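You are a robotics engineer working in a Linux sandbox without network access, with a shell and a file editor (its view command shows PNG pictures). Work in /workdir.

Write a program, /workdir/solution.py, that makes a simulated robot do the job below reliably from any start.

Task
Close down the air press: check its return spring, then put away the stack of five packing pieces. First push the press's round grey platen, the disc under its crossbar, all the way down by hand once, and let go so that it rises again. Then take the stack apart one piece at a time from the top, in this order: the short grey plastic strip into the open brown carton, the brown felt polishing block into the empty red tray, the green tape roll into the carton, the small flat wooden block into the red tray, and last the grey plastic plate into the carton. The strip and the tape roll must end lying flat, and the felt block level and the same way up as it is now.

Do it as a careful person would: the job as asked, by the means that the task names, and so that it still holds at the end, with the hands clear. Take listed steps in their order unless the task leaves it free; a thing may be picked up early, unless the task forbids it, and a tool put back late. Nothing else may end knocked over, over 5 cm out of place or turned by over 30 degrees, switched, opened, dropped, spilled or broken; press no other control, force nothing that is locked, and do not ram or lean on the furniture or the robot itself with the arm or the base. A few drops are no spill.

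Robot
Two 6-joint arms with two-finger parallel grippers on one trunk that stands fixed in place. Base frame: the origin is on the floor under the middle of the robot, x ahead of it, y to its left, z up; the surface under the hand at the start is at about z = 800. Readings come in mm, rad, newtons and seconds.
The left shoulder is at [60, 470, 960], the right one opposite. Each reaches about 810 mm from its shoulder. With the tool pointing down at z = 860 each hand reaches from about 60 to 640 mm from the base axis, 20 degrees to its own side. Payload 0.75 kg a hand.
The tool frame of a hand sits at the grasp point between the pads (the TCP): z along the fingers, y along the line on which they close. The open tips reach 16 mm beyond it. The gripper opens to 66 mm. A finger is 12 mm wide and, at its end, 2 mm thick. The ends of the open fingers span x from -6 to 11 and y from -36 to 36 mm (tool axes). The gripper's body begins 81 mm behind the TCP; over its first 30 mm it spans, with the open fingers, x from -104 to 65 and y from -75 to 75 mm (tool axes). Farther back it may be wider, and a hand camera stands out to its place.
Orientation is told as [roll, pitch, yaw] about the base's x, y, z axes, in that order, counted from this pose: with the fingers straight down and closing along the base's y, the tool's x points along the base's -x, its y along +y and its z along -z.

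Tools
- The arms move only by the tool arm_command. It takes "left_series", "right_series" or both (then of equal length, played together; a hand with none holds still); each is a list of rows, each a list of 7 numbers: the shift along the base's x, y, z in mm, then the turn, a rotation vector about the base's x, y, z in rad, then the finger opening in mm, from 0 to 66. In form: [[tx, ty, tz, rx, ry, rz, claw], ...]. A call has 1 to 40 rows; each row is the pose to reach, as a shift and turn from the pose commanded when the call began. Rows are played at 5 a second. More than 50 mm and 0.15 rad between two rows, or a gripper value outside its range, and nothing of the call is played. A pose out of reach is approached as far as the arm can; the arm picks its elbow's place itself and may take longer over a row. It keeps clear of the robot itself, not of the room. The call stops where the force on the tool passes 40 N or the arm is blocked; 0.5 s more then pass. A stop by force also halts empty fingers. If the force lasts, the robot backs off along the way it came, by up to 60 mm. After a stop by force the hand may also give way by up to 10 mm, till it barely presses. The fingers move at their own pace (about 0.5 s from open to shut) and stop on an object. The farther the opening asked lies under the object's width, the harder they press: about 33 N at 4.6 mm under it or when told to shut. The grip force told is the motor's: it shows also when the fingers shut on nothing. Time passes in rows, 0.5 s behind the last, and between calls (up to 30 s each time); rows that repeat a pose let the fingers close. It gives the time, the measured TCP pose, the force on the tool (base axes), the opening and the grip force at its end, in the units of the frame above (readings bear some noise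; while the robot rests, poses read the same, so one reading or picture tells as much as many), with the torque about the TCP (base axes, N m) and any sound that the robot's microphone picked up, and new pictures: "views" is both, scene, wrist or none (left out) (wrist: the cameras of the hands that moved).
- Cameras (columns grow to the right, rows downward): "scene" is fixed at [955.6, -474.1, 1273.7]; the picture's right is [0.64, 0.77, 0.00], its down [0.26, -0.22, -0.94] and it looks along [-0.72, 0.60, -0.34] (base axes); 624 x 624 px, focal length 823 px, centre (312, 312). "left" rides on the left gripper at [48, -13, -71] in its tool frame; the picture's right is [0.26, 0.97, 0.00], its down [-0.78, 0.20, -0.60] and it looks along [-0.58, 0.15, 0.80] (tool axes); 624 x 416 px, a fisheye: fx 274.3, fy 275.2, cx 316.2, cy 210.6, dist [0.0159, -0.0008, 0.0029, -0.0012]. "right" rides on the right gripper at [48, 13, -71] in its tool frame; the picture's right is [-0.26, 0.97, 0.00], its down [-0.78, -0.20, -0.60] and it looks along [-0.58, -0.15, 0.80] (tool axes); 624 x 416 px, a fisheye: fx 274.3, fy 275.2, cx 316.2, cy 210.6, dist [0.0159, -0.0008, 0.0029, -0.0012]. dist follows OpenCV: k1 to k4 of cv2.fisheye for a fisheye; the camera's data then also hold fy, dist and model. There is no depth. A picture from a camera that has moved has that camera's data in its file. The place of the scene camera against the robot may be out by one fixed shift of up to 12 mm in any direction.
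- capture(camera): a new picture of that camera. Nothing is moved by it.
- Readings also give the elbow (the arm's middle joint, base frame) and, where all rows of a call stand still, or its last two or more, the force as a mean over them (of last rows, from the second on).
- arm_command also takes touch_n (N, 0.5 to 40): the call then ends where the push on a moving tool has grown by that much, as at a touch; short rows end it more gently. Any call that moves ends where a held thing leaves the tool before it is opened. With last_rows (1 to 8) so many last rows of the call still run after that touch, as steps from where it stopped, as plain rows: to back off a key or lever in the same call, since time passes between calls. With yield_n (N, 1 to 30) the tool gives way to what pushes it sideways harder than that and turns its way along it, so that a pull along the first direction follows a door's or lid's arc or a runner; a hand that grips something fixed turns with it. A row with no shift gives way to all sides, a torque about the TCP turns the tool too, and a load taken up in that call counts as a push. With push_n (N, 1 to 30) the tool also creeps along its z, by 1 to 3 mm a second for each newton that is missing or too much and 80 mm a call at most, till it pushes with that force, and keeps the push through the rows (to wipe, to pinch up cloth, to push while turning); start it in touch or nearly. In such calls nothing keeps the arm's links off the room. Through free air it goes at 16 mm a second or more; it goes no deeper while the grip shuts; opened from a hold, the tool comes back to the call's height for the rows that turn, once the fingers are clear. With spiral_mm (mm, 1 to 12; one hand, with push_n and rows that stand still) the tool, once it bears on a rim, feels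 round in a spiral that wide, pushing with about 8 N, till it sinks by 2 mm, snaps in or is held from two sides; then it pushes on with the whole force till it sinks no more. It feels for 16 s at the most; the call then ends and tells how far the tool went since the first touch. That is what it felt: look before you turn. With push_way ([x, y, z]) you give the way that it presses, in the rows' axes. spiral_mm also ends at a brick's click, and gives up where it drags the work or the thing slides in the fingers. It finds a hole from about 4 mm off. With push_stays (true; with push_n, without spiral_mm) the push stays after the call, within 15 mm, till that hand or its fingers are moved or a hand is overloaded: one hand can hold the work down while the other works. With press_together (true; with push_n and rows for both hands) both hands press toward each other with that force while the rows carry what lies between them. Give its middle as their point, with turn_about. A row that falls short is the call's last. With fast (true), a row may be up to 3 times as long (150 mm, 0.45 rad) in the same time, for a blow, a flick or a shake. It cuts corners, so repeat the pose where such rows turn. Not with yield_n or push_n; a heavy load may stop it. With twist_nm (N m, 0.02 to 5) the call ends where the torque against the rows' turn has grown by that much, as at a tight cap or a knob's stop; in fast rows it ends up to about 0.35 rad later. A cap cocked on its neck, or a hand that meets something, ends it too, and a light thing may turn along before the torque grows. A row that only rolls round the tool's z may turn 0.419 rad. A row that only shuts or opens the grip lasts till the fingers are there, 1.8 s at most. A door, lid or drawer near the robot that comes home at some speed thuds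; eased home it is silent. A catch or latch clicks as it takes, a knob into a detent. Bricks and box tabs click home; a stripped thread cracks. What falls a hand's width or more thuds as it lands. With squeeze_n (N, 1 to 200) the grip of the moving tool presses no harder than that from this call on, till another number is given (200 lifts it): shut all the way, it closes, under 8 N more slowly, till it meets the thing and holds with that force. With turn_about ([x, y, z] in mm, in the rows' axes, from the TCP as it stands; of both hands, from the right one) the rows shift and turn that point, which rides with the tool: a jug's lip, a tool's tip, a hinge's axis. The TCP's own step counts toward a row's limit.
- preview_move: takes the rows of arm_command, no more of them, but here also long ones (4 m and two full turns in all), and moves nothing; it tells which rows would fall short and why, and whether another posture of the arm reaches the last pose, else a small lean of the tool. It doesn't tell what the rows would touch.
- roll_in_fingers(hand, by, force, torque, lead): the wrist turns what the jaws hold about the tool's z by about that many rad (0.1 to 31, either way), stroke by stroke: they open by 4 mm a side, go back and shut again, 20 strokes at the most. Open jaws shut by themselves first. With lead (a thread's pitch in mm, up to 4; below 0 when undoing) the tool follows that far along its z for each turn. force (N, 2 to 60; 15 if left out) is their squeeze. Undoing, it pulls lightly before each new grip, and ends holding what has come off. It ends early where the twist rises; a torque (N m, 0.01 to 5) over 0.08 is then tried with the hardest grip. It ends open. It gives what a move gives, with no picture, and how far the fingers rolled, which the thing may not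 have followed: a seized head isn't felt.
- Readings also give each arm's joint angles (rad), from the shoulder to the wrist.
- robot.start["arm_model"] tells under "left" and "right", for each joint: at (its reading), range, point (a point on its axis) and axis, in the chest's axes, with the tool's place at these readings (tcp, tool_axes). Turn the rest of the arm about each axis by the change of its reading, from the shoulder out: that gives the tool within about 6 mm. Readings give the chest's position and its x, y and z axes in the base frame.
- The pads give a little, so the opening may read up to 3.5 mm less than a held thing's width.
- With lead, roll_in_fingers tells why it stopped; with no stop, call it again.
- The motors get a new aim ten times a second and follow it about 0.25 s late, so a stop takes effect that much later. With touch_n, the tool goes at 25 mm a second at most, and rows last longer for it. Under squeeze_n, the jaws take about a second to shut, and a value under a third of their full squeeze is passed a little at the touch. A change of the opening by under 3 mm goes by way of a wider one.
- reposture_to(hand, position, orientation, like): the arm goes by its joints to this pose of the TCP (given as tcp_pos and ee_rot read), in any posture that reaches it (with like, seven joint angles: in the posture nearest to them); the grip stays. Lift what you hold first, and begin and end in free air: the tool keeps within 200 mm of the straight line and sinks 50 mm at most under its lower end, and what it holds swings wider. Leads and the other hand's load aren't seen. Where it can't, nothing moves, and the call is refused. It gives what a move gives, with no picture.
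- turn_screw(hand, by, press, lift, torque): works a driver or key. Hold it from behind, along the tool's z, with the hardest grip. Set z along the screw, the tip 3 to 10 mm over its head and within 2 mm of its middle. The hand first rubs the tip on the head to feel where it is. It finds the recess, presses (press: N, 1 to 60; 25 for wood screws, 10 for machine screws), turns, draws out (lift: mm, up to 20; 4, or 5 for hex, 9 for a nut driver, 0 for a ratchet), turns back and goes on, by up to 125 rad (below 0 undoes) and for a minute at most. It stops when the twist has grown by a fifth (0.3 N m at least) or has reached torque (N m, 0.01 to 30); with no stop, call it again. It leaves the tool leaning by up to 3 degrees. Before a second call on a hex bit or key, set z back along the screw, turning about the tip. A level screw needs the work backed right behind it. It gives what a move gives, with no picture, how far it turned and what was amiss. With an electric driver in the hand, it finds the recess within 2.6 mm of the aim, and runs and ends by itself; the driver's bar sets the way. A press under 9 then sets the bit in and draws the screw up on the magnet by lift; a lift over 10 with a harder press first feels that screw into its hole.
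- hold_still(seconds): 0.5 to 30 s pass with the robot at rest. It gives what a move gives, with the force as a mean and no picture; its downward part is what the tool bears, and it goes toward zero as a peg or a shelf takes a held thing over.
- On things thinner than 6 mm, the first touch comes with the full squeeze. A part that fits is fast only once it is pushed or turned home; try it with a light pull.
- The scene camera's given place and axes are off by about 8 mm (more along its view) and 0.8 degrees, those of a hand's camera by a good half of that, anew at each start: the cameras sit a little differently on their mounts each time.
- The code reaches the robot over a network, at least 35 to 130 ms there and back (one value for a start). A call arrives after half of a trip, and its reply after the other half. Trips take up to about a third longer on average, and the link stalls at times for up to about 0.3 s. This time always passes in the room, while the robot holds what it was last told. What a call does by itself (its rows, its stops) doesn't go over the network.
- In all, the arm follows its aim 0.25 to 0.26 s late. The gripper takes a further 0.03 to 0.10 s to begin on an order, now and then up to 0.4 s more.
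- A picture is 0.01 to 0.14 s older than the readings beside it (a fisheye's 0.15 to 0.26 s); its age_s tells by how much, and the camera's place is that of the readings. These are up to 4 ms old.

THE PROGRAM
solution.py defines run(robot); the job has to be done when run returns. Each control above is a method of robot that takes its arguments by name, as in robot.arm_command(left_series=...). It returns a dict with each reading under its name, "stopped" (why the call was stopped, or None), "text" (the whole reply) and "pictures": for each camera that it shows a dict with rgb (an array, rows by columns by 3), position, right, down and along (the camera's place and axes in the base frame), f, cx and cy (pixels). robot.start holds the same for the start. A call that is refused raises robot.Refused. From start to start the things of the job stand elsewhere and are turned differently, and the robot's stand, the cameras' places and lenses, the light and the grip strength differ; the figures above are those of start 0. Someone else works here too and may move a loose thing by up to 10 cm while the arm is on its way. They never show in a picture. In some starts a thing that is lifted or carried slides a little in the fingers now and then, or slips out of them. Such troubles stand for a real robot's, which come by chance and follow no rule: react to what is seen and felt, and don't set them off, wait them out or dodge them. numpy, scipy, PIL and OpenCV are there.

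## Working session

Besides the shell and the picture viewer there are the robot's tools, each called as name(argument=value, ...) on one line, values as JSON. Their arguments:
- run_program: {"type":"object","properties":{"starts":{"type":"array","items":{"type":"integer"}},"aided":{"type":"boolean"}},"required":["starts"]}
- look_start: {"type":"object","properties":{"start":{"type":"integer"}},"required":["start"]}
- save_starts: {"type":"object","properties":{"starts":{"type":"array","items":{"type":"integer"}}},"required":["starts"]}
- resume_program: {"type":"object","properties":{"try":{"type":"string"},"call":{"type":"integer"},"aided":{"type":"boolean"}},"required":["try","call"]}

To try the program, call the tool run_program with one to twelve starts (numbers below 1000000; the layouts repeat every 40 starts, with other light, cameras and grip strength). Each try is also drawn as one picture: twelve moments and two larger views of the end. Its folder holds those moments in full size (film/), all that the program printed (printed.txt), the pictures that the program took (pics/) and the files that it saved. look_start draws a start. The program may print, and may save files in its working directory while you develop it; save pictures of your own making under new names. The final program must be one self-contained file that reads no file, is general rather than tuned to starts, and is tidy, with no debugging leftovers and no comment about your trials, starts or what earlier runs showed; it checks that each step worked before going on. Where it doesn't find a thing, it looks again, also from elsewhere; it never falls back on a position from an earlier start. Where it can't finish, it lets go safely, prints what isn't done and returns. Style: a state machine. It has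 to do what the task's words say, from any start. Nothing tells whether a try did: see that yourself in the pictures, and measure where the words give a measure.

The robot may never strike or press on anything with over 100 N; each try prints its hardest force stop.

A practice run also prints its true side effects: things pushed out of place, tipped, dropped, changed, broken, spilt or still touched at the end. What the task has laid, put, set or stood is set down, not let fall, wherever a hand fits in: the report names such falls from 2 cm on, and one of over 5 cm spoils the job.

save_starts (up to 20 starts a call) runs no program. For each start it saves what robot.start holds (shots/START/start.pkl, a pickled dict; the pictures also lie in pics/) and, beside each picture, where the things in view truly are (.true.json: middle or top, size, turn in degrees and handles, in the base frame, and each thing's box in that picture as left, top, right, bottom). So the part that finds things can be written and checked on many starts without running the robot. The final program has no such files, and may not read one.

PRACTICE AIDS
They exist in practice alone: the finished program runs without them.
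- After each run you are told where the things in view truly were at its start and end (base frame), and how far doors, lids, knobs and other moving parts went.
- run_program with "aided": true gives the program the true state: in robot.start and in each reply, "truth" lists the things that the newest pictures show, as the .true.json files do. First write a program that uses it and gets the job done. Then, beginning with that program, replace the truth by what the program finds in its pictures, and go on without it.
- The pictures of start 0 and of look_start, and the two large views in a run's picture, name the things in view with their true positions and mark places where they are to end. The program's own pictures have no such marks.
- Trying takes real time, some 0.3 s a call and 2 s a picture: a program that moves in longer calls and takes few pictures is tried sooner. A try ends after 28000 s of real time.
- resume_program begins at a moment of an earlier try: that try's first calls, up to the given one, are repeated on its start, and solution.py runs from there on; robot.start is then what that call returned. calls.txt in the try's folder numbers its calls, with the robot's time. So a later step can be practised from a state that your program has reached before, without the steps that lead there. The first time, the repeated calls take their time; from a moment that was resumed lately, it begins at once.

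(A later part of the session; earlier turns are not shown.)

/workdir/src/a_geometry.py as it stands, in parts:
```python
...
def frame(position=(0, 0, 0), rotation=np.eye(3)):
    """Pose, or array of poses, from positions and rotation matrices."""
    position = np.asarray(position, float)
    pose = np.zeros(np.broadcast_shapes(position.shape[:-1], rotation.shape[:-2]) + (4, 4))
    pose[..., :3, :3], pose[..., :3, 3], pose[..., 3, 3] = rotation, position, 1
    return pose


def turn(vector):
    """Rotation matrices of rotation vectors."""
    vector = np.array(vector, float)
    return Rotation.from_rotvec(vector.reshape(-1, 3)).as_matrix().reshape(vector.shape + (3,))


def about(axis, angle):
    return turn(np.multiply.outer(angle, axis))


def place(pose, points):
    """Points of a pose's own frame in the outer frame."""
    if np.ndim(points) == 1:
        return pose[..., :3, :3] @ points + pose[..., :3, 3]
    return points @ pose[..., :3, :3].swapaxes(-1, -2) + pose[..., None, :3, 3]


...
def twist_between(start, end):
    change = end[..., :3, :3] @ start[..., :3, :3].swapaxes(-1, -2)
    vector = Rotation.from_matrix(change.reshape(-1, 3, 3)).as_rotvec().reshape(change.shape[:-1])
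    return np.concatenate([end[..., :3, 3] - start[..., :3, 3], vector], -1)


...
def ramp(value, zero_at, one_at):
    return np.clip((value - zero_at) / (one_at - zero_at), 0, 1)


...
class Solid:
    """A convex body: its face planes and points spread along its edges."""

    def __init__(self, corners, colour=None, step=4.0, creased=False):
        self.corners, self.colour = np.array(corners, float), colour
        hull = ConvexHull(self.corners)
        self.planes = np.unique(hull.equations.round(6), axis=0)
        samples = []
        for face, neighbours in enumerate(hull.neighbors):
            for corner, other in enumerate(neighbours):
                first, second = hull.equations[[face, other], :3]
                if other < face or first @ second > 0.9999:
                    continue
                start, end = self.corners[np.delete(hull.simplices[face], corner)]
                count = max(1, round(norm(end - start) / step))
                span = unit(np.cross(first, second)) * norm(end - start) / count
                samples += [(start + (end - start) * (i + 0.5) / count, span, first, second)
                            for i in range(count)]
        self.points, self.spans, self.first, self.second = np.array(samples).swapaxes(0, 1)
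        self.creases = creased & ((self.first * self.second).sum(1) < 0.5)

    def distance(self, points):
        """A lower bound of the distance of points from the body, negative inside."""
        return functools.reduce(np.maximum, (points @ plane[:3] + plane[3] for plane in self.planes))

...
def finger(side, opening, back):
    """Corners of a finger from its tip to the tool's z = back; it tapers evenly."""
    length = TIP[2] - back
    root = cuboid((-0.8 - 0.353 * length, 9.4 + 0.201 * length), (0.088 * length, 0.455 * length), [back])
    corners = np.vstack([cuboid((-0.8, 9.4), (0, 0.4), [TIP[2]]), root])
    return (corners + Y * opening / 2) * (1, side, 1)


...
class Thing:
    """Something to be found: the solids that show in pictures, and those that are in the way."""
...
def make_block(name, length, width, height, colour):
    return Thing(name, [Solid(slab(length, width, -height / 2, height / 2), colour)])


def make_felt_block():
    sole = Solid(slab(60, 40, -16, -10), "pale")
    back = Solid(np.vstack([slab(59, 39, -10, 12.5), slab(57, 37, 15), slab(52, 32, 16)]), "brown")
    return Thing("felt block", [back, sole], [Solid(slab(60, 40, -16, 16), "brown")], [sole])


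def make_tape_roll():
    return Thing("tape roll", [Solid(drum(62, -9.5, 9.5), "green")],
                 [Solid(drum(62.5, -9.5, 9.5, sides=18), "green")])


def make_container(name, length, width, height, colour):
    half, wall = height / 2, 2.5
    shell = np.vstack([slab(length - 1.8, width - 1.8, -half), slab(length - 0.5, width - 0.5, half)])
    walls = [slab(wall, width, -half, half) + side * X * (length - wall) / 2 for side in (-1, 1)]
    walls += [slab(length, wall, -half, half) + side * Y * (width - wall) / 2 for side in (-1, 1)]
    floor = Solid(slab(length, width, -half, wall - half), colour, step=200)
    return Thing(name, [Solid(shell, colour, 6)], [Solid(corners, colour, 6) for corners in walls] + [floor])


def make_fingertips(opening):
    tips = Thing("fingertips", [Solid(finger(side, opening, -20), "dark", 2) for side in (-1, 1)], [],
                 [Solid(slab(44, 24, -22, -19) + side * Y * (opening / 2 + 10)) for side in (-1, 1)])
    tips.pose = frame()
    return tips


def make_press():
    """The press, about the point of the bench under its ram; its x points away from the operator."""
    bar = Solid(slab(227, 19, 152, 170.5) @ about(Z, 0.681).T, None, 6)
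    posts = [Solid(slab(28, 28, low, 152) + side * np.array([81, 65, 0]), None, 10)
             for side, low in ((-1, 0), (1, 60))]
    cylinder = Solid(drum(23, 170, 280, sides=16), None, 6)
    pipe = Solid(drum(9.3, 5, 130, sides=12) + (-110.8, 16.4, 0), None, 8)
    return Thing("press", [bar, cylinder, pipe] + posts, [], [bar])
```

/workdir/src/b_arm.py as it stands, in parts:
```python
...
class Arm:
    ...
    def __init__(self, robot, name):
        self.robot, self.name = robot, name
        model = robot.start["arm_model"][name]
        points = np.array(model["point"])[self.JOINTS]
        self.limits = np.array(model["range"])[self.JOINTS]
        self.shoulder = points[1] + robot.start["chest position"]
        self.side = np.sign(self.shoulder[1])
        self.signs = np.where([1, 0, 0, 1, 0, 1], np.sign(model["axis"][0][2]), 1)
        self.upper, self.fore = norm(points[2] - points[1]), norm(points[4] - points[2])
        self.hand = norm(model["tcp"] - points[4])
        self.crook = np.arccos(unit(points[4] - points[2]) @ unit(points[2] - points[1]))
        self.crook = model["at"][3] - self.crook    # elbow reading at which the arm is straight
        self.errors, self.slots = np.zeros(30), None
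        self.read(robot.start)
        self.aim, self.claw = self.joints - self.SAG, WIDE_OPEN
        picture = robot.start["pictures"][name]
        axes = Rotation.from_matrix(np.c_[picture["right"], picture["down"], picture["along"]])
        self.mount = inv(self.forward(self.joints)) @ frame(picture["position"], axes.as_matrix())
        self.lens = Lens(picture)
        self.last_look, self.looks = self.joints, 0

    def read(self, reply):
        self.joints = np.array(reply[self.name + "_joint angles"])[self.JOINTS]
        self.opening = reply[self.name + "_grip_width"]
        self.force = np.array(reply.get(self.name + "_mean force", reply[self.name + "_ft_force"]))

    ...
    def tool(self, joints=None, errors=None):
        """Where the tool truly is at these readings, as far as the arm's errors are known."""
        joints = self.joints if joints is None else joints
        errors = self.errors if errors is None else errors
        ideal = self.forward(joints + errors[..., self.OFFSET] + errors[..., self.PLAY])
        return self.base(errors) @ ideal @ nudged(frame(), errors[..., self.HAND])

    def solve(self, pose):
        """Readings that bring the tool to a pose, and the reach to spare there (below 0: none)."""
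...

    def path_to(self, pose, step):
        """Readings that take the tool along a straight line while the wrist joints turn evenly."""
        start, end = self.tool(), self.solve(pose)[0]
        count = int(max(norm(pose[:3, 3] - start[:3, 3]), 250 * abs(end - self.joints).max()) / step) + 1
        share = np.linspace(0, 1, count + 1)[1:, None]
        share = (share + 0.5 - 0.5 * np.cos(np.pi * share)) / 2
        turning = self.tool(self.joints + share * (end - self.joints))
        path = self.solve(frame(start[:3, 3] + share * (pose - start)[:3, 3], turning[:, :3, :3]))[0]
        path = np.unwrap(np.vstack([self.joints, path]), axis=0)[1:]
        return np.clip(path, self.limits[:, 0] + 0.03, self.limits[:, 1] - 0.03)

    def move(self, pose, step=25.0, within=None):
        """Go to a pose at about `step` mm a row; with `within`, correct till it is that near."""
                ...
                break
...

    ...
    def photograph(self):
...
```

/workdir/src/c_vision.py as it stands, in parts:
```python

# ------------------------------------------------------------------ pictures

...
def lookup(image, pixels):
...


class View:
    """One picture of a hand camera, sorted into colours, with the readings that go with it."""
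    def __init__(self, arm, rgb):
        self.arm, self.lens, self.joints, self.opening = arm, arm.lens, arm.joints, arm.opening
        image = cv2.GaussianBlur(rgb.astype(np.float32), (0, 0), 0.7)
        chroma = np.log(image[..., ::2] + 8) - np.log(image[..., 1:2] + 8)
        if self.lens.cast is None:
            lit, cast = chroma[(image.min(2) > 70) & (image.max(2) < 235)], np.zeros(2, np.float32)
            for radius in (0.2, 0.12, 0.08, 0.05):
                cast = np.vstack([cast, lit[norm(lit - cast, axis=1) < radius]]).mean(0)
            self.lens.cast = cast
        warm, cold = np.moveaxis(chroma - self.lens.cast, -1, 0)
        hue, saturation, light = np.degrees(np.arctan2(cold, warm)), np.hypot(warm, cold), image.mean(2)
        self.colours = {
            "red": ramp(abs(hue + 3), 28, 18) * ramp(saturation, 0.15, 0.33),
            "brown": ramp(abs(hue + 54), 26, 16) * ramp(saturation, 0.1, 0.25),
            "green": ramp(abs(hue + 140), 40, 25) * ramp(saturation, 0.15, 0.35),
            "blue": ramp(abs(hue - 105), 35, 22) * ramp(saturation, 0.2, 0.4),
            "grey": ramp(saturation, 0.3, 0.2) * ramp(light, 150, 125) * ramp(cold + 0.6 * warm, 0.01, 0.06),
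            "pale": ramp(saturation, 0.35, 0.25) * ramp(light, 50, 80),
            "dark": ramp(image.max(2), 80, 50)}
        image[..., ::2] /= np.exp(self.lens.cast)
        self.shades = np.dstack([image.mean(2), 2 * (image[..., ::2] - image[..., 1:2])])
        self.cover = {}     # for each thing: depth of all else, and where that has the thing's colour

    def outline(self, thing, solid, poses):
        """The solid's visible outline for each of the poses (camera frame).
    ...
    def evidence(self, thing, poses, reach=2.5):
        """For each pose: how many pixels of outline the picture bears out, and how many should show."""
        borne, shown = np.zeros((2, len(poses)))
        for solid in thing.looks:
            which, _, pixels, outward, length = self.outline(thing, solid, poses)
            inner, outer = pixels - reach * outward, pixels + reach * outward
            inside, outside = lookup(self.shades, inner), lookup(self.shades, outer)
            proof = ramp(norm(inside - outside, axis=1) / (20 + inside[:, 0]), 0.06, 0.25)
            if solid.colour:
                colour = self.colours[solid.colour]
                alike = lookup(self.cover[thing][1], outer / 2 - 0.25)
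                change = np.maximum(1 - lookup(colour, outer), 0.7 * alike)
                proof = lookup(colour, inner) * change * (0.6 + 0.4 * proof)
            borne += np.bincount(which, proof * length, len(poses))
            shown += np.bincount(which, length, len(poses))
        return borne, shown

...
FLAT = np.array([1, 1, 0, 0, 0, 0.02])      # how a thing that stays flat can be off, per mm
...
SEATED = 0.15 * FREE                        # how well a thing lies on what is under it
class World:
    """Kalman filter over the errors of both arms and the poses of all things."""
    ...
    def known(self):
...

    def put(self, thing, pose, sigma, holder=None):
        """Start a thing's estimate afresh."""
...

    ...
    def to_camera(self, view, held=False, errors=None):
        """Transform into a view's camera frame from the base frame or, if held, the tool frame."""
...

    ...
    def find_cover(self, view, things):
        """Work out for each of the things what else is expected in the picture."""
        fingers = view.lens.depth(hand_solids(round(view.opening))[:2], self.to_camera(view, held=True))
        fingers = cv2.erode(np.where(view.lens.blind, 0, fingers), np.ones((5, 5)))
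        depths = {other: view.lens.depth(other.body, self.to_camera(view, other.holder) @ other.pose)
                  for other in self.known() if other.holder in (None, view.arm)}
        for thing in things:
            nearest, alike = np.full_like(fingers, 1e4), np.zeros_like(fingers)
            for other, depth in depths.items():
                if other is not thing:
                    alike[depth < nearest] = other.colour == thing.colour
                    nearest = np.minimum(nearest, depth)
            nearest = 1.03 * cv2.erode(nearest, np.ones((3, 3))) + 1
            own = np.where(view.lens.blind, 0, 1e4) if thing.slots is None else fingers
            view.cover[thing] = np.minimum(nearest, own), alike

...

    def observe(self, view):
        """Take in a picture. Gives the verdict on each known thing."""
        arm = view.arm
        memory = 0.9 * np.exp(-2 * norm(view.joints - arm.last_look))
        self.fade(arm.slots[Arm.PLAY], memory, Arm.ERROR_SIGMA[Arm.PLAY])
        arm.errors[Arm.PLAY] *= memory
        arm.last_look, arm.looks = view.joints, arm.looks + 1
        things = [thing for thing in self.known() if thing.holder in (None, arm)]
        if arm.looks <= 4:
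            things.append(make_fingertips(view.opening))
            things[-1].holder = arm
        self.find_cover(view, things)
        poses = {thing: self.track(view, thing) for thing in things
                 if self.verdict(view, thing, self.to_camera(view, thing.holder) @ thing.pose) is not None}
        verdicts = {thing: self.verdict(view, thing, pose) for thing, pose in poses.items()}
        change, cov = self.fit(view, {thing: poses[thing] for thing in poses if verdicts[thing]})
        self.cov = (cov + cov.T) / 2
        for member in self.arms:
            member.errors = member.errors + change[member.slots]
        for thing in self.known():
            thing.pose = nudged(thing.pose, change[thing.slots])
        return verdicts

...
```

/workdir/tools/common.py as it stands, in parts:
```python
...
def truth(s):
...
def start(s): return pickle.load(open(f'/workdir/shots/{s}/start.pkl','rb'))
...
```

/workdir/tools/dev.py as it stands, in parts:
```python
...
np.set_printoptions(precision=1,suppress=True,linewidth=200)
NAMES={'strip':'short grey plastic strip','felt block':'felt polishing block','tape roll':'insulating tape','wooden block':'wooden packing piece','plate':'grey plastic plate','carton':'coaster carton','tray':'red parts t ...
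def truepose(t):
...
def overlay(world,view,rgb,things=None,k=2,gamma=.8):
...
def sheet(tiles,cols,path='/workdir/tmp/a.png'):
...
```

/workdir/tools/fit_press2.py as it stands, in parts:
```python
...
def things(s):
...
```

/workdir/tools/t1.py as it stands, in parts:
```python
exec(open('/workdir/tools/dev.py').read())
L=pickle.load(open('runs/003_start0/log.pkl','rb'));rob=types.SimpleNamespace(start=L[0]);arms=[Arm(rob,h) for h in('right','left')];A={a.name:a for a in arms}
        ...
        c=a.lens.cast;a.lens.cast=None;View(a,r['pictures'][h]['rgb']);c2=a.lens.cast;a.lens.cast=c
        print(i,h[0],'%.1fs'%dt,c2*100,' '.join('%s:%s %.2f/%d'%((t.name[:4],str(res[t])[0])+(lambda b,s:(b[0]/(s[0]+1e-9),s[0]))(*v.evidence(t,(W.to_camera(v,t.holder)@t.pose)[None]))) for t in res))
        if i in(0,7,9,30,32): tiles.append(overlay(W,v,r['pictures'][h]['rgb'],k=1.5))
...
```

View /workdir/tmp/a.png

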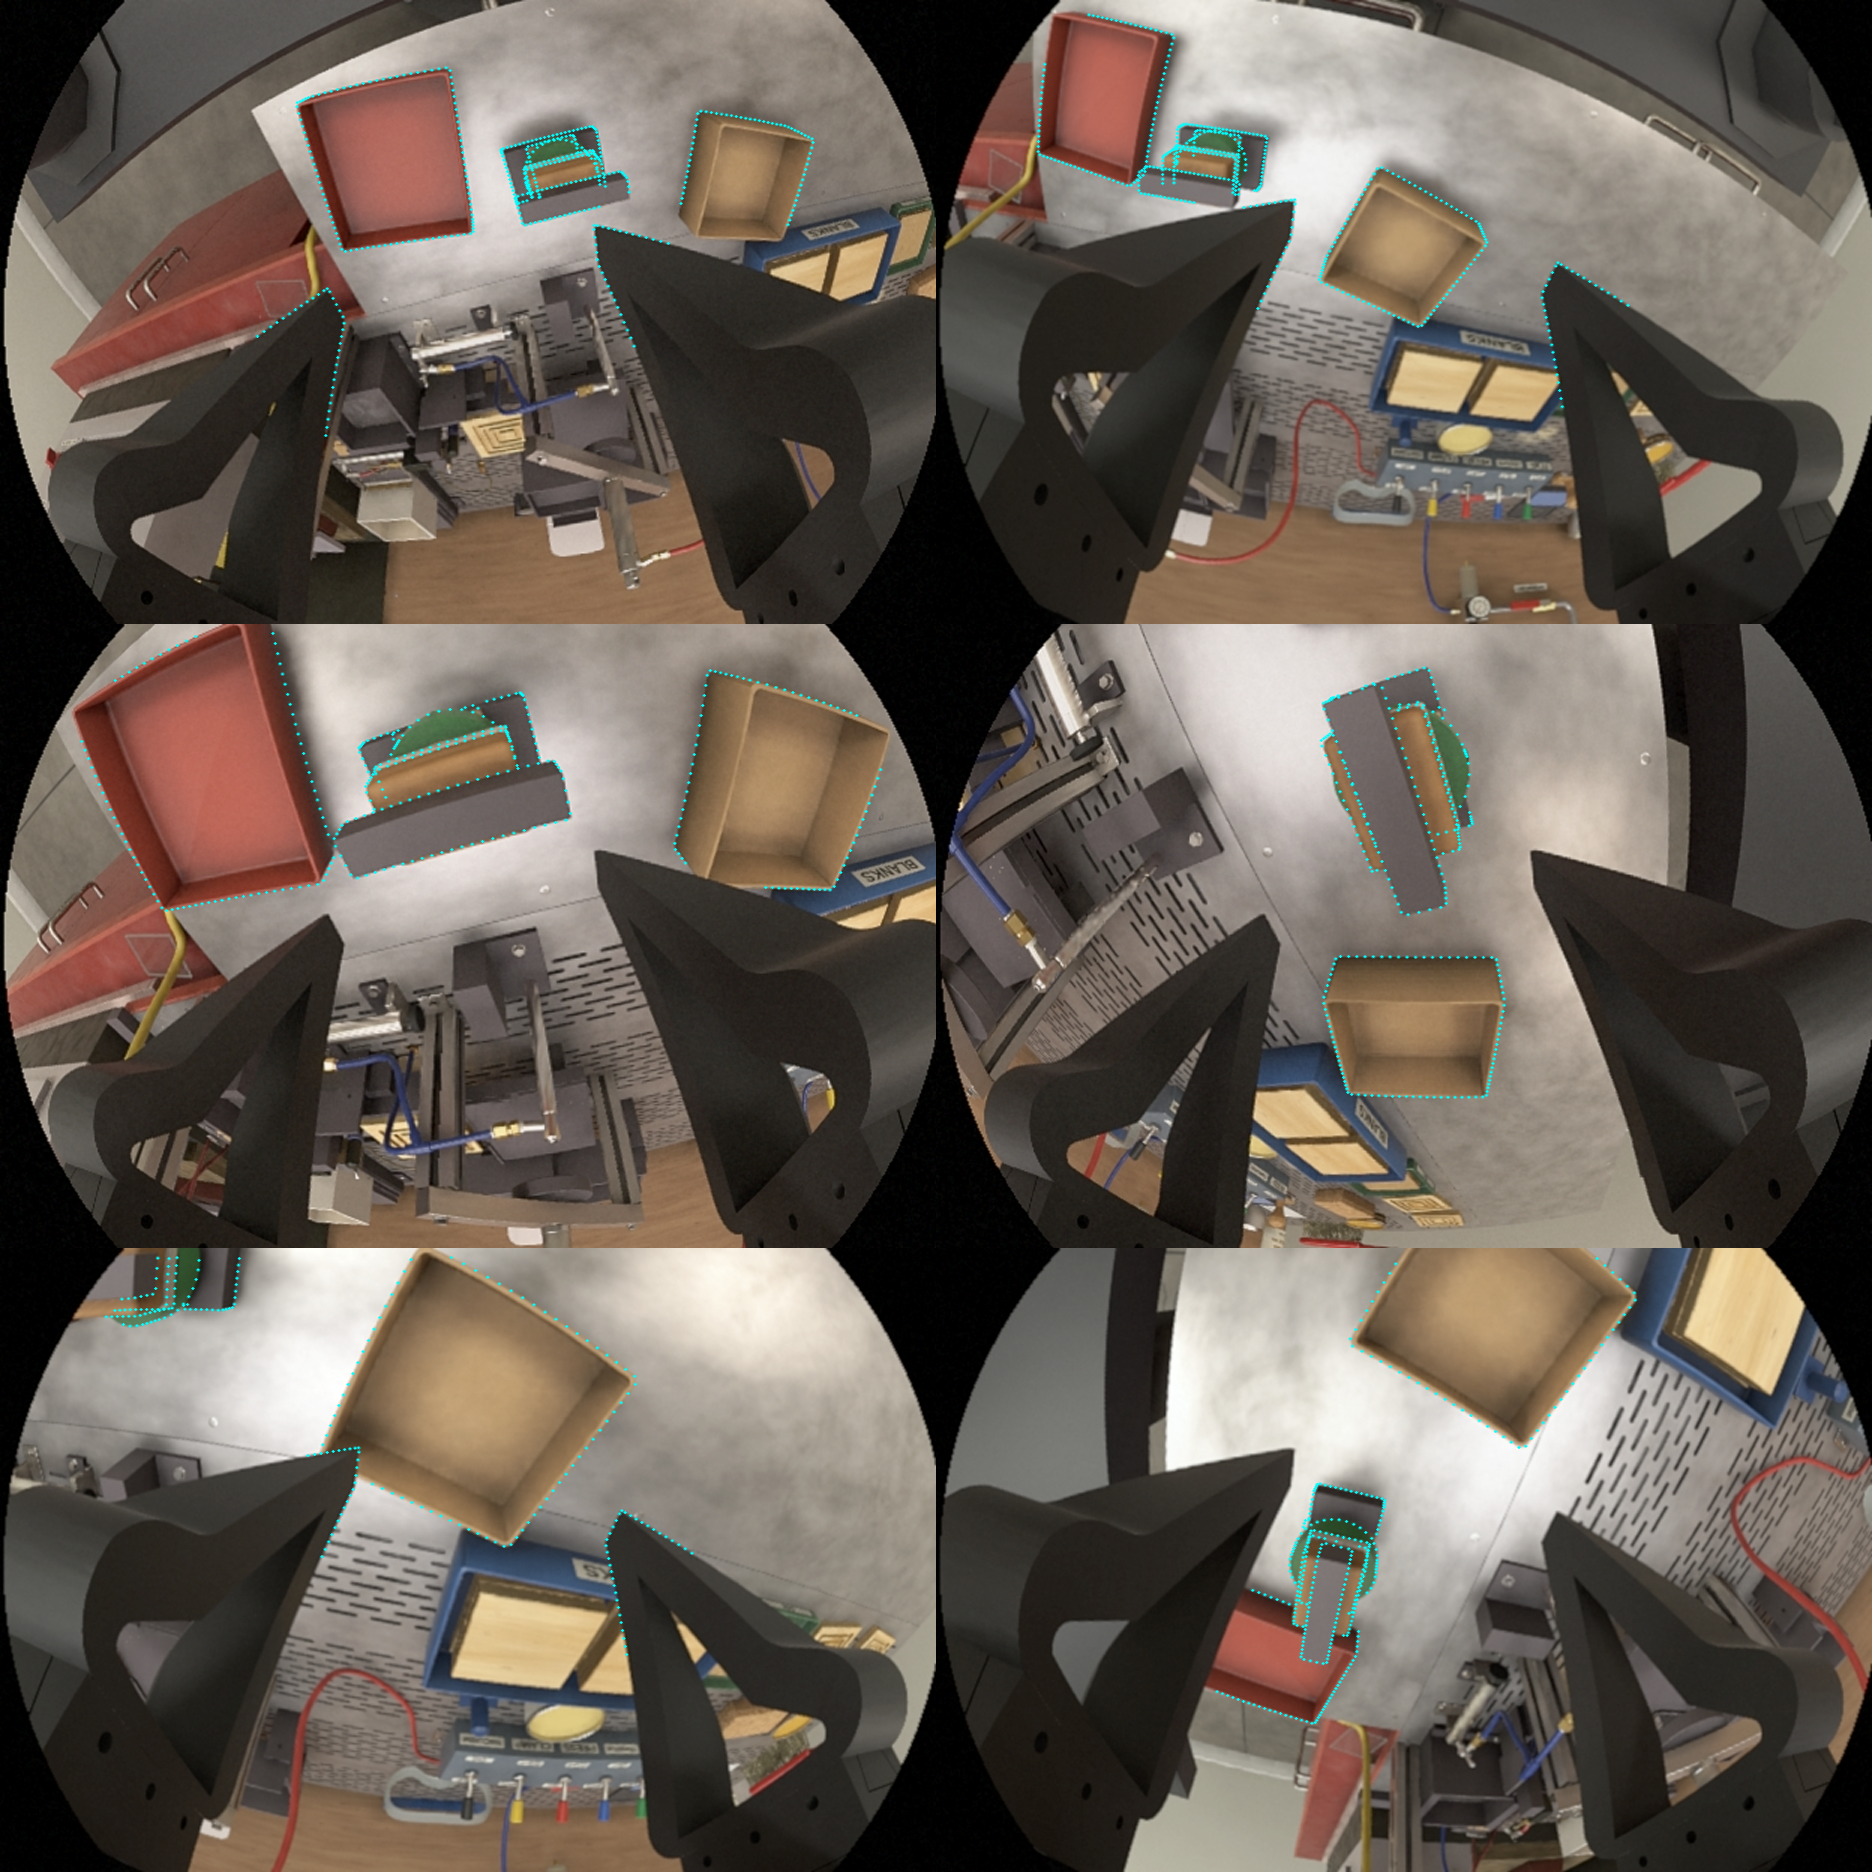

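```bash
cd /workdir; cat > tools/t2.py <<'EOF'
exec(open('/workdir/tools/dev.py').read())
def mk():
    return [make_container('tray',150,130,32,'red'),make_container('carton',118,118,45,'brown'),make_block('strip',86,18,16,'grey'),make_felt_block(),make_tape_roll(),make_block('wooden block',43,50,8,'brown'),make_block('plate',87,51,15,'grey')]
D={}
def collect(W,v,rgb):
    im=cv2.GaussianBlur(rgb.astype('f4'),(0,0),.7);F=np.dstack([np.log(im[...,::2]+8)-np.log(im[...,1:2]+8)-v.lens.cast,im.mean(2)])
    for t in W.things[2:]:
        for so in t.looks:
            _,p,u,n,l=v.outline(t,so,(W.to_camera(v)@t.pose)[None]);D.setdefault((t.name,so.colour),[]).append(np.c_[lookup(F,u-2.5*n),lookup(F,u+2.5*n)])
for s in range(30):
    S=start(s);tr=truth(s);rob=types.SimpleNamespace(start=S);arms=[Arm(rob,h) for h in('right','left')];W=World(arms,mk())
    try:
        for t in W.things: W.put(t,truepose(tr[NAMES[t.name]]),FLAT*.3+SEATED)
    except KeyError: continue
    o=''
    for a in arms:
        v=View(a,S['pictures'][a.name]['rgb']);W.observe(v);res=W.observe(v);collect(W,v,S['pictures'][a.name]['rgb'])
        o+=' | '+' '.join('%s:%s %.2f'%(t.name[:2],str(res[t])[0],np.divide(*v.evidence(t,(W.to_camera(v,t.holder)@t.pose)[None]))[0]) for t in res)
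    print(s,o)
for k,d in D.items():
    d=np.vstack(d)*[100,100,1,100,100,1];print(k,len(d));print(np.percentile(d,[3,15,50,85,97],axis=0).T.round().astype(int).tolist())
EOF
python - <<'EOF'
s=open('/workdir/src/c_vision.py').read()
s=s.replace("nearest = 1.03 * cv2.erode(nearest, np.ones((3, 3))) + 1","nearest = np.minimum(1.01 * nearest + 1, cv2.erode(nearest, np.ones((3, 3))) + 12)")
open('/workdir/src/c_vision.py','w').write(s)
EOF
python tools/t2.py 2>&1 | grep -v Warn
```

```text
0  | tr:T 1.00 ca:T 1.00 st:T 0.81 fe:T 0.83 pl:T 0.57 fi:T 0.74 | tr:T 0.99 ca:T 0.98 st:T 0.69 fe:T 0.85 ta:T 0.96 pl:T 0.66 fi:T 0.92
1  | tr:T 1.00 ca:T 0.95 st:T 0.80 fe:T 0.84 pl:T 0.72 fi:T 0.93 | tr:T 0.59 ca:T 0.99 st:T 0.83 fe:T 0.82 ta:T 0.95 pl:T 0.77 fi:T 0.88
2  | tr:T 1.00 ca:T 0.69 st:T 0.90 fe:T 0.75 pl:T 0.71 fi:T 0.83 | tr:T 0.73 ca:T 0.93 fe:T 0.76 pl:F 0.51 fi:T 0.85
3  | tr:T 0.81 ca:T 0.99 st:T 0.94 fe:T 0.78 pl:T 0.72 fi:T 0.89 | tr:F 0.47 ca:T 0.95 fe:T 0.67 pl:F 0.35 fi:T 0.79
4  | tr:T 0.94 ca:T 0.82 st:T 0.90 fe:T 0.63 pl:T 0.82 fi:T 0.96 | ca:T 0.99 fi:T 0.93
5  | tr:T 1.00 ca:T 1.00 st:T 0.91 fe:T 0.75 pl:T 0.92 fi:T 0.82 | tr:T 0.81 ca:T 0.99 st:T 0.93 fe:T 0.82 pl:T 0.84 fi:T 0.84
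6  | tr:T 1.00 ca:T 0.99 fe:T 0.72 pl:T 0.76 fi:T 0.61 | tr:T 1.00 ca:T 1.00 st:T 0.93 fe:T 0.73 ta:T 0.93 pl:T 0.75 fi:T 0.93
7  | tr:T 1.00 ca:T 0.99 st:T 0.86 fe:T 0.74 ta:T 0.96 pl:T 0.78 fi:T 0.82 | tr:T 0.69 ca:T 0.82 st:T 0.82 fe:T 0.86 ta:T 0.95 pl:T 0.63 fi:T 0.85
8  | tr:T 0.93 ca:T 0.78 st:T 0.88 fe:T 0.74 pl:T 0.74 fi:T 0.91 | tr:T 0.60 ca:T 1.00 st:T 0.91 fe:T 0.77 ta:T 0.94 pl:T 0.81 fi:T 0.99
9  | tr:T 1.00 ca:T 0.96 st:T 0.94 fe:T 0.62 pl:T 0.75 fi:T 0.83 | ca:T 0.97 fi:T 0.86
10  | tr:T 1.00 ca:T 0.99 st:T 0.83 fe:T 0.75 pl:T 0.81 fi:T 0.81 | tr:T 0.86 ca:T 1.00 st:T 0.77 fe:T 0.79 ta:T 0.95 pl:T 0.54 fi:T 0.87
11  | tr:T 0.86 ca:T 1.00 st:T 0.83 fe:T 0.70 pl:T 0.76 fi:T 0.76 | tr:T 0.80 ca:T 1.00 st:T 0.62 fe:T 0.82 ta:T 0.92 pl:T 0.71 fi:T 0.87
12  | tr:T 0.70 ca:T 0.98 st:T 0.82 fe:T 0.75 pl:T 0.56 fi:T 0.81 | tr:F 0.53 ca:T 0.99 fe:T 0.82 pl:T 0.51 fi:T 0.89
13  | tr:T 1.00 ca:T 0.93 st:T 0.88 fe:T 0.75 ta:T 0.76 pl:T 0.90 fi:T 0.78 | tr:T 0.98 ca:T 0.97 st:T 0.80 fe:T 0.83 ta:T 0.97 pl:T 0.54 fi:T 0.92
14  | tr:T 0.66 ca:T 0.97 st:T 0.93 fe:T 0.82 pl:T 0.65 fi:T 0.84 | tr:F 0.41 ca:T 0.79 pl:T 0.55 fi:T 0.95
15  | tr:T 0.84 ca:T 1.00 st:T 0.82 fe:T 0.84 ta:T 0.95 pl:T 0.81 fi:T 0.82 | tr:F 0.54 ca:T 1.00 st:T 0.72 fe:T 0.83 ta:T 0.95 pl:T 0.60 fi:T 0.97
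16  | tr:T 0.89 ca:T 0.99 st:T 0.61 fe:T 0.81 ta:T 0.93 pl:T 0.89 fi:T 0.66 | tr:F 0.49 ca:T 1.00 st:T 0.99 fe:T 0.81 ta:T 0.88 pl:T 0.82 fi:T 0.91
17  | tr:T 0.86 ca:T 0.99 st:T 0.93 fe:T 0.73 pl:T 0.80 fi:T 0.90 | tr:F 0.54 ca:T 0.98 st:T 0.87 fe:T 0.82 ta:T 0.95 pl:T 0.82 fi:T 0.85
18  | tr:T 0.90 ca:T 0.93 st:T 0.87 fe:T 0.70 pl:T 0.81 fi:T 0.77 | ca:T 1.00 fi:T 0.88
19  | tr:T 0.78 ca:T 0.95 pl:T 0.59 fi:T 0.84 | tr:T 0.73 ca:T 0.92 fi:T 0.97
20  | tr:T 1.00 ca:T 0.47 st:T 0.86 fe:T 0.75 ta:T 0.94 pl:T 0.74 fi:T 0.89 | tr:T 0.98 ca:T 0.77 st:T 0.64 fe:T 0.80 ta:T 0.91 pl:T 0.52 fi:T 0.88
21  | tr:T 0.96 ca:T 0.97 st:T 0.83 fe:T 0.55 pl:T 0.65 fi:T 0.80 | tr:T 0.91 ca:T 0.80 st:T 0.70 fe:T 0.75 ta:T 0.95 pl:T 0.59 fi:T 0.94
22  | tr:T 1.00 ca:T 1.00 st:T 0.83 fe:T 0.78 pl:T 0.80 fi:T 0.79 | tr:T 0.77 ca:T 1.00 st:T 0.87 fe:T 0.72 ta:T 0.96 pl:T 0.75 fi:T 0.92
23  | tr:T 0.91 ca:T 0.81 st:T 0.95 fe:T 0.81 pl:T 0.75 fi:T 0.88 | tr:T 0.67 ca:T 0.78 fe:T 0.81 pl:T 0.66 fi:T 0.84
24  | tr:T 0.82 ca:T 0.95 st:T 0.95 fe:T 0.81 ta:T 0.94 pl:T 0.80 fi:T 0.93 | tr:F 0.51 ca:T 0.79 st:T 0.98 fe:T 0.80 ta:T 0.96 pl:T 0.80 fi:T 0.95
25  | tr:T 0.98 ca:T 0.97 st:T 0.84 fe:T 0.78 pl:T 0.79 fi:T 0.83 | ca:T 1.00 fi:T 0.64
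26  | tr:T 0.80 ca:T 0.93 st:T 0.83 fe:T 0.74 pl:T 0.77 fi:T 0.65 | tr:F 0.49 ca:T 1.00 st:T 0.74 fe:T 0.68 pl:T 0.70 fi:T 0.90
27  | tr:T 0.80 ca:T 0.99 st:T 0.85 fe:T 0.77 ta:T 0.91 pl:T 0.76 fi:T 0.82 | tr:T 0.76 ca:T 0.99 st:T 0.79 fe:T 0.85 ta:T 0.96 pl:T 0.52 fi:T 0.95
28  | tr:T 0.92 ca:T 0.76 st:N 0.03 pl:F 0.48 fi:T 0.92 | tr:T 0.68 ca:T 0.82 pl:T 0.59 fi:T 0.91
29  | tr:T 0.90 ca:T 0.57 st:T 0.81 fe:T 0.62 pl:T 0.61 fi:T 0.75 | tr:T 0.64 ca:T 0.80 st:T 0.71 fe:T 0.84 ta:T 0.94 pl:T 0.72 fi:T 0.86
('strip', 'grey') 2480
[[1, 3, 5, 11, 13], [-5, -1, 4, 7, 8], [48, 57, 85, 113, 129], [-8, -3, 1, 26, 41], [-35, -32, 0, 5, 8], [58, 93, 134, 213, 252]]
('felt block', 'brown') 1667
[[11, 18, 25, 27, 29], [-42, -39, -34, -19, -8], [66, 86, 103, 124, 142], [-36, -26, -6, 0, 6], [-36, -27, -8, 4, 6], [49, 73, 108, 185, 231]]
('felt block', 'pale') 1314
[[-3, 6, 12, 23, 28], [-39, -32, -18, -11, -7], [81, 99, 119, 143, 167], [-52, -48, -35, 3, 25], [-47, -41, -34, 2, 5], [40, 58, 74, 117, 182]]
('tape roll', 'green') 958
[[-54, -50, -44, -32, -9], [-50, -44, -38, -30, -12], [40, 56, 71, 88, 129], [-6, -3, -1, 3, 7], [-13, -4, 1, 5, 6], [46, 57, 74, 108, 154]]
('wooden block', 'brown') 118
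[[-38, -20, -4, 2, 5], [-45, -36, -25, -21, -19], [50, 64, 78, 101, 114], [-2, 1, 3, 5, 8], [-4, 0, 2, 6, 8], [41, 49, 62, 83, 106]]
('plate', 'grey') 2147
[[-20, 0, 2, 4, 7], [-20, 0, 5, 7, 9], [38, 52, 70, 90, 111], [-7, -5, -2, -1, 0], [1, 2, 4, 6, 8], [82, 107, 177, 240, 255]]
```

```bash
cd /workdir; cat > tools/t3.py <<'EOF'
exec(open('/workdir/tools/t2.py').read().split('D={}')[0])
T=[]
for s,h in((20,0),(29,0),(28,0),(14,0)):
    S=start(s);tr=truth(s);rob=types.SimpleNamespace(start=S);arms=[Arm(rob,h) for h in('right','left')];W=World(arms,mk());a=arms[h]
    for t in W.things: W.put(t,truepose(tr[NAMES[t.name]]),FLAT*.3+SEATED)
    v=View(a,S['pictures'][a.name]['rgb']);W.observe(v);res=W.observe(v);T.append(overlay(W,v,S['pictures'][a.name]['rgb'],k=2.5)[:600,400:1500]);print((a.errors/Arm.ERROR_SIGMA))
sheet(T,2)
print({tuple(np.r_[p['f'],p['fy'],p['cx'],p['cy'],p['dist']].tolist()) for s in range(30) for p in[start(s)['pictures'][h] for h in('left','right')]})
EOF
python tools/t3.py
```

```text
[ 0.1  0.3 -0.1 -0.4  0.8 -1.5 -0.   0.  -0.  -0.   0.  -0.   0.8  0.   0.5  0.   0.2  0.  -0.1 -0.  -0.1  0.2  0.2 -0.3 -1.  -1.3  1.5  0.5  0.6 -0.1]
[-0.1  0.4 -0.4 -0.1 -0.6 -0.9 -0.   0.  -0.  -0.  -0.  -0.   0.9  0.4  0.2 -0.   0.2 -0.  -0.2  0.1 -0.   0.   0.1 -0.2  1.6  0.  -0.6 -0.1  0.4  0.2]
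[ 0.1 -0.3 -0.2  0.8 -0.2  0.   0.  -0.  -0.   0.1 -0.  -0.  -0.1  0.   0.1  0.1  0.   0.   0.   0.  -0.  -0.1  0.1  0.  -0.9 -0.1 -0.8 -0.8 -0.5  0.3]
[ 0.2  0.1 -0.1  0.2  0.7 -2.   0.   0.   0.  -0.   0.1 -0.2  0.7 -0.2  0.5  0.1  0.2  0.1 -0.1 -0.  -0.1  0.   0.2 -0.4  0.8  0.2 -0.  -0.1  0.4 -0.4]
{(274.3, 275.2, 316.2, 210.6, 0.0159, -0.0008, 0.0029, -0.0012)}
```

View /workdir/tmp/a.png

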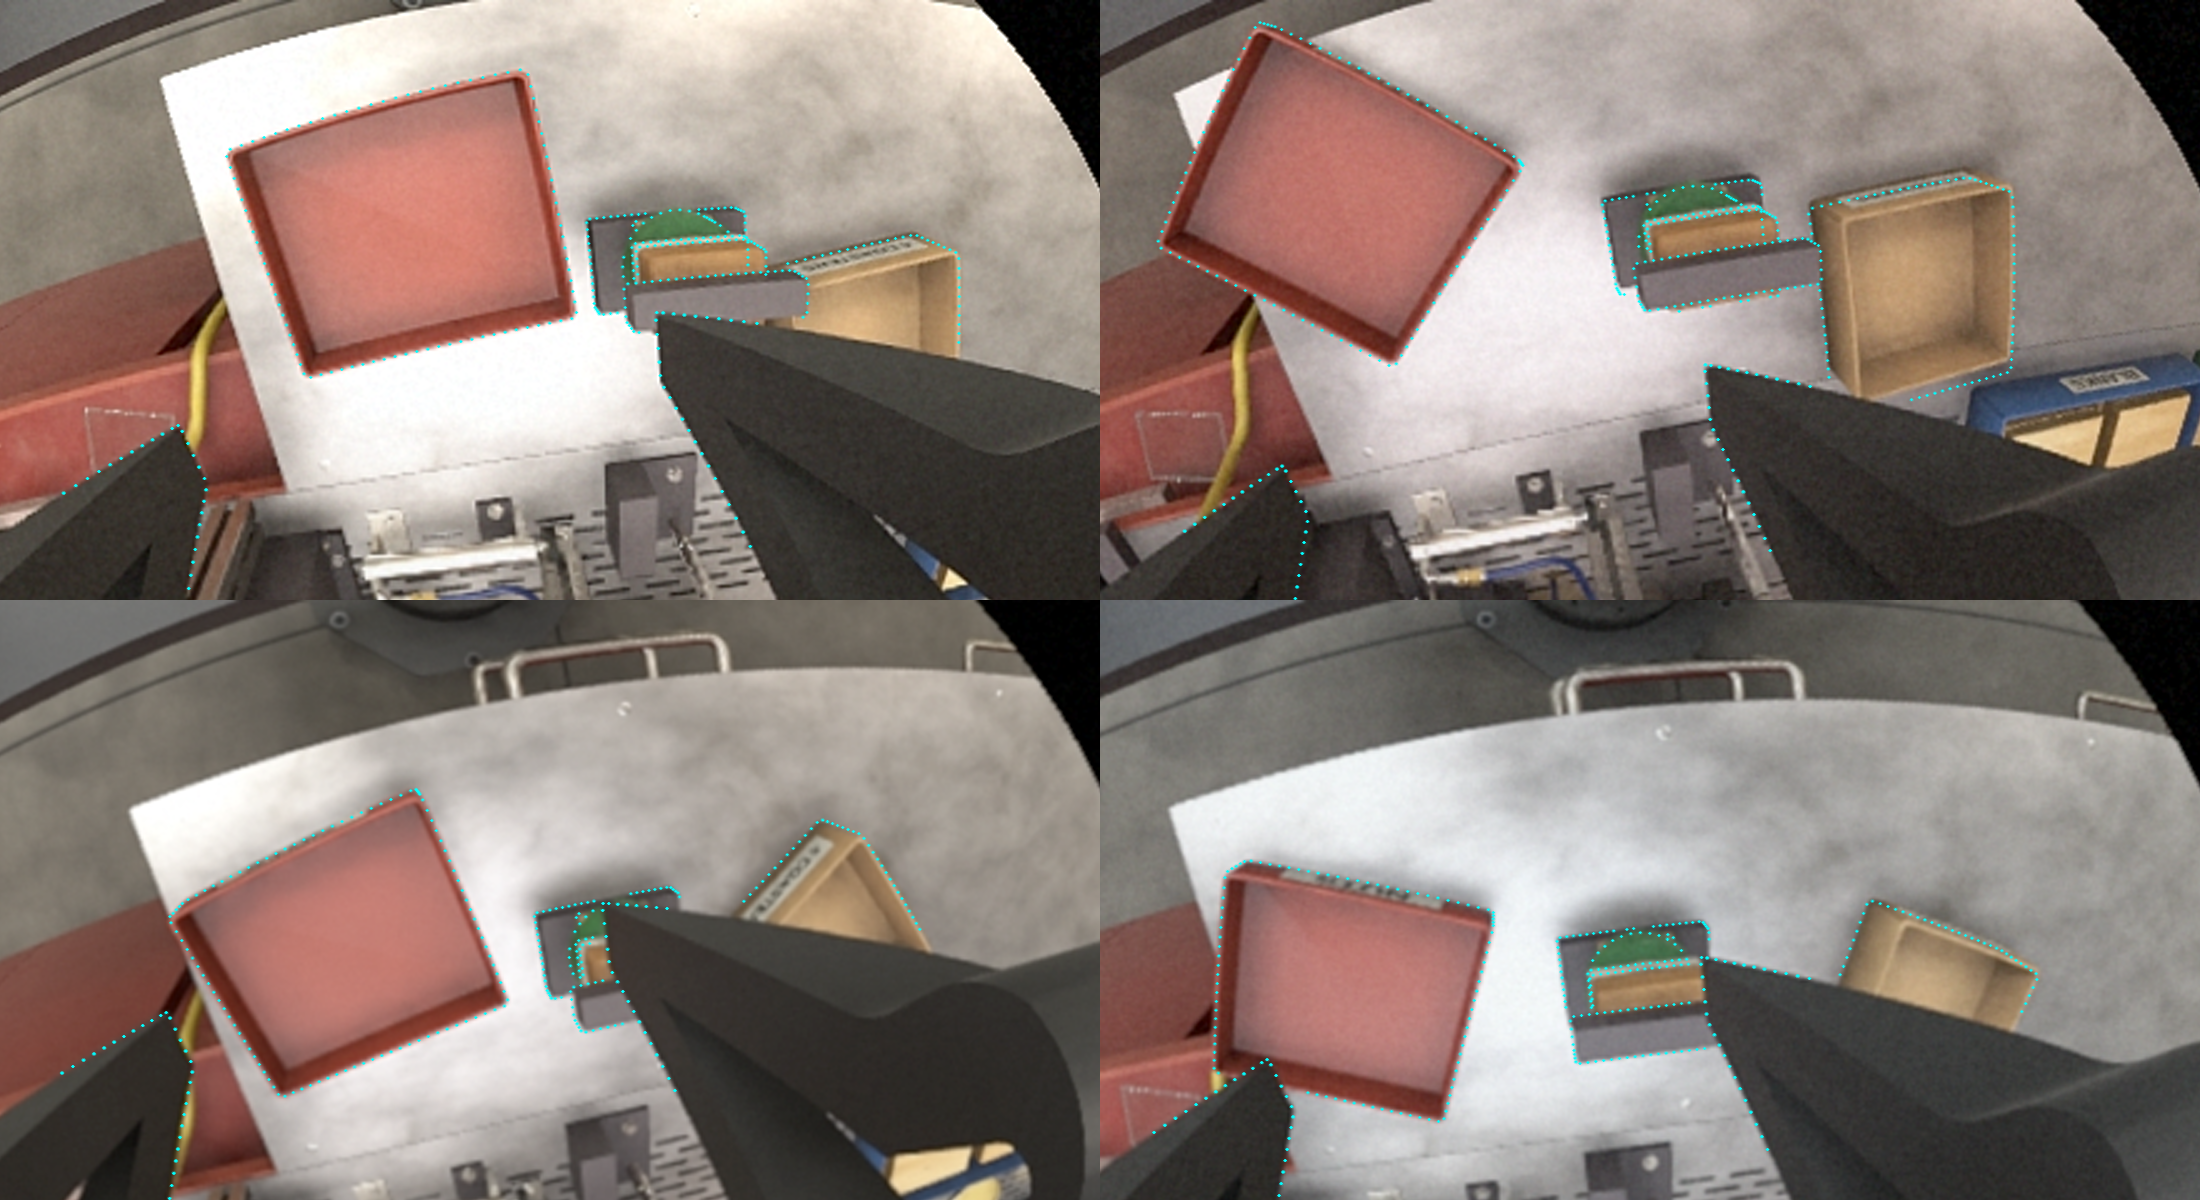

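```bash
cd /workdir; cat > tools/ed.py <<'EOF'
def sub(name,*pairs):
    import glob
    f=glob.glob(f'/workdir/src/{name}_*.py')[0];s=open(f).read()
    for a,b in zip(pairs[::2],pairs[1::2]):
        assert s.count(a)==1,(s.count(a),a);s=s.replace(a,b)
    open(f,'w').write(s)
def cut(name,a,b,new):
    import glob
    f=glob.glob(f'/workdir/src/{name}_*.py')[0];s=open(f).read();assert s.count(a)==1,(s.count(a),a);i=s.index(a);j=s.index(b,i) if b else len(s)
    open(f,'w').write(s[:i]+new+s[j:])
EOF
PYTHONPATH=tools python - <<'EOF'
from ed import *
sub('a','step=4.0, creased=False):','step=4.0, creased=False, skip=lambda point: False):',
"        self.points, self.spans, self.first, self.second = np.array(samples).swapaxes(0, 1)","        samples = [sample for sample in samples if not skip(sample[0])]\n        self.points, self.spans, self.first, self.second = np.array(samples).swapaxes(0, 1)",
"    return Thing(name, [Solid(shell, colour, 6)], [Solid","    shell = Solid(shell, colour, 5, skip=lambda point: point[2] < 0 and abs(point[:2]).min() < 44)  # labels\n    return Thing(name, [shell], [Solid")
cut('a','def make_fingertips','def make_press','''def make_fingers(opening):
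    return Thing("fingers", [Solid(finger(side, opening, -32), "dark", 2, skip=lambda point: point[2] < -31)
                             for side in (-1, 1)])


''')
sub('b','''    def path_to(self, pose, step):''','''    def path_to(self, pose, step, joints=None):''',
'''        start, end = self.tool(), self.solve(pose)[0]
        count = int(max(norm(pose[:3, 3] - start[:3, 3]), 250 * abs(end - self.joints).max()) / step) + 1''','''        joints = self.joints if joints is None else joints
        start, end = self.tool(joints), self.solve(pose)[0]
        count = int(max(norm(pose[:3, 3] - start[:3, 3]), 250 * abs(end - joints).max()) / step) + 1''',
"self.tool(self.joints + share * (end - self.joints))","self.tool(joints + share * (end - joints))","np.vstack([self.joints, path])","np.vstack([joints, path])",
"        self.last_look, self.looks = self.joints, 0","        self.last_look = self.joints")
sub('c',"        self.arm, self.lens, self.joints, self.opening = arm, arm.lens, arm.joints, arm.opening\n","        self.arm, self.lens, self.rgb = arm, arm.lens, rgb\n        self.joints, self.opening = arm.joints, arm.opening\n",
"""                change = np.maximum(1 - lookup(colour, outer), 0.7 * alike)
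""","""                change = np.maximum(1 - lookup(colour, outer), 0.7 * np.maximum(alike, proof))
""",
"""        arm.last_look, arm.looks = view.joints, arm.looks + 1
        things = [thing for thing in self.known() if thing.holder in (None, arm)]
        if arm.looks <= 4:
            things.append(make_fingertips(view.opening))
            things[-1].holder = arm
""","""        arm.last_look = view.joints
        things = things or [thing for thing in self.known() if thing.holder in (None, arm)]
""","    def observe(self, view):","    def observe(self, view, things=None):",
'ramp(light, 150, 125)','ramp(light, 160, 130)')
EOF
cat > src/d_plan.py <<'EOF'


# ------------------------------------------------------------------ planning

DOWN = np.diag([-1.0, 1.0, -1.0])   # the tool pointing down, its camera looking ahead


def pointing(yaw, tilt=0.0, heading=0.0):
    """Tool rotation: turned by yaw about the vertical, then its tips swung out toward a heading."""
    axis = np.stack([np.sin(heading), -np.cos(heading), 0 * heading], -1)
    return turn(axis * np.asarray(tilt)[..., None]) @ about(Z, yaw) @ DOWN


def clearance(solids, poses, obstacles):
    """For each pose of the moving solids: the least gap to the bench and to the obstacle things."""
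    corners = place(poses, np.vstack([solid.corners for solid in solids]))
    low, high = corners.min((0, 1)) - 30, corners.max((0, 1)) + 30
    gap, edges = corners[..., 2].min(1) - BENCH, [np.zeros((1, 3))]
    for thing in obstacles:
        for solid in thing.body:
            extent = place(thing.pose, solid.corners)
            if (extent.max(0) > low).all() and (extent.min(0) < high).all():
                gap = np.minimum(gap, solid.distance(place(inv(thing.pose), corners)).min(1))
                points = place(thing.pose, solid.points)
                edges.append(points[((points > low) & (points < high)).all(1)])
    edges = place(inv(poses), np.vstack(edges))
    return functools.reduce(np.minimum, (solid.distance(edges).min(1) for solid in solids), gap)
EOF
cat > src/z_debug.py <<'EOF'


# ---- development only
import pickle, time, traceback
np.set_printoptions(precision=1, suppress=True, linewidth=200)
LOG = []
class Spy:
    def __init__(s, robot):
        s.r = robot; s.start = robot.start; s.Refused = robot.Refused; LOG.append(dict(robot.start, call='start'))
    def __getattr__(s, name):
        def f(**k):
            r = getattr(s.r, name)(**k); LOG.append(dict(r, call=name, args=k))
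            if r['stopped'] or 'reach' in r['text']: say('STOP', r['stopped'], [l for l in r['text'].split('\n') if not l.startswith(('left', 'right', 'chest', 'time'))])
            return r
        return f
NOTES = open('notes.txt', 'w')
def say(*a): print(len(LOG) - 1, *a, file=NOTES, flush=True)
real_run = run
def run(robot):
    try: real_run(Spy(robot))
    except Exception: print(traceback.format_exc())
    finally: pickle.dump(LOG, open('log.pkl', 'wb'))
EOF
cat > tmp/exp1.py <<'EOF'
def run(robot):
    R,Lf=Arm(robot,'right'),Arm(robot,'left')
    T={t['name']:t for t in robot.start['truth']};P=np.array(T['press platen']['centre'][:2]+[800.]);S=np.array(T['insulating tape']['centre'])
    def go(a,p,r,look=True,**k):
        pose=frame(p,r);q,sp=a.solve(pose)
        if sp<0: say('skip',p,sp);return
        a.move(pose,**k);say('err',twist_between(pose,a.tool())*[1,1,1,57,57,57],'spare %.0f'%sp,(a.joints-q)*1e3)
        if look: q=a.joints;a.photograph();say('   crept',(a.joints-q)*1e3)
    go(Lf,[280,380,1100],pointing(0.),False)
    for yaw,tilt,d in((-.8,.2,300),(0,0,250),(.9,0,250),(1.8,.3,220),(.6,.55,230),(0,.5,200)):
        r=pointing(yaw,tilt,.8);go(R,S-r@(R.mount[:3,3]+d*np.array([-.26,0,.966])),r)
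    go(R,P+[-260,0,250],pointing(0.,.2,.5))
    for p,o in[((-220,-70,230),(.3,.4,.5)),((-200,60,230),(-.4,.6,.6)),((-150,20,230),(-.2,.7,.5)),((-130,-60,250),(.3,.65,.5)),((-90,0,220),(0,.85,.4)),((-60,5,200),(0,.95,.35)),((-100,-20,250),(0,.85,.5)),((-230,-20,170),(0,.5,.4)),((-250,-150,220),(-.5,.3,.2))]:
        go(R,P+p,pointing(*o))
    c=S+[-40,-130,110];r=pointing(1.);go(R,c,r,False)
    for d in[(0,0,-40),(0,0,-50),(2,0,-50),(2,2,-50),(0,0,-50),(-3,-3,-50),(0,0,-53),(0,0,-50),(0,0,-30),(0,0,-50),(0,0,0),(80,60,0),(80,60,0),(80,60,-30),(80,60,-20)]: go(R,c+d,r,False,step=8)
EOF
cat src/[a-d]_*.py tmp/exp1.py src/z_debug.py > solution.py; python -c "
import sys;sys.path.insert(0,'tools');from common import *
print({s:truth(s)['insulating tape']['centre'][:2] for s in range(30) if 'insulating tape' in truth(s)})"
```

```text
{0: [360.0, -30.0], 1: [360.0, -80.0], 2: [410.0, -130.0], 3: [410.0, -80.0], 4: [360.0, -180.0], 5: [360.0, -30.0], 6: [360.0, -30.0], 7: [360.0, -30.0], 8: [360.0, -80.0], 9: [360.0, -130.0], 10: [360.0, -130.0], 11: [360.0, -80.0], 12: [410.0, -80.0], 13: [360.0, -80.0], 14: [410.0, -130.0], 15: [360.0, -80.0], 16: [360.0, -30.0], 17: [360.0, -80.0], 18: [360.0, -130.0], 19: [460.0, -180.0], 20: [360.0, -80.0], 21: [360.0, -130.0], 22: [360.0, -30.0], 23: [410.0, -130.0], 24: [360.0, -80.0], 25: [360.0, -130.0], 26: [360.0, -80.0], 27: [360.0, -80.0], 28: [410.0, -80.0], 29: [360.0, -80.0]}
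```

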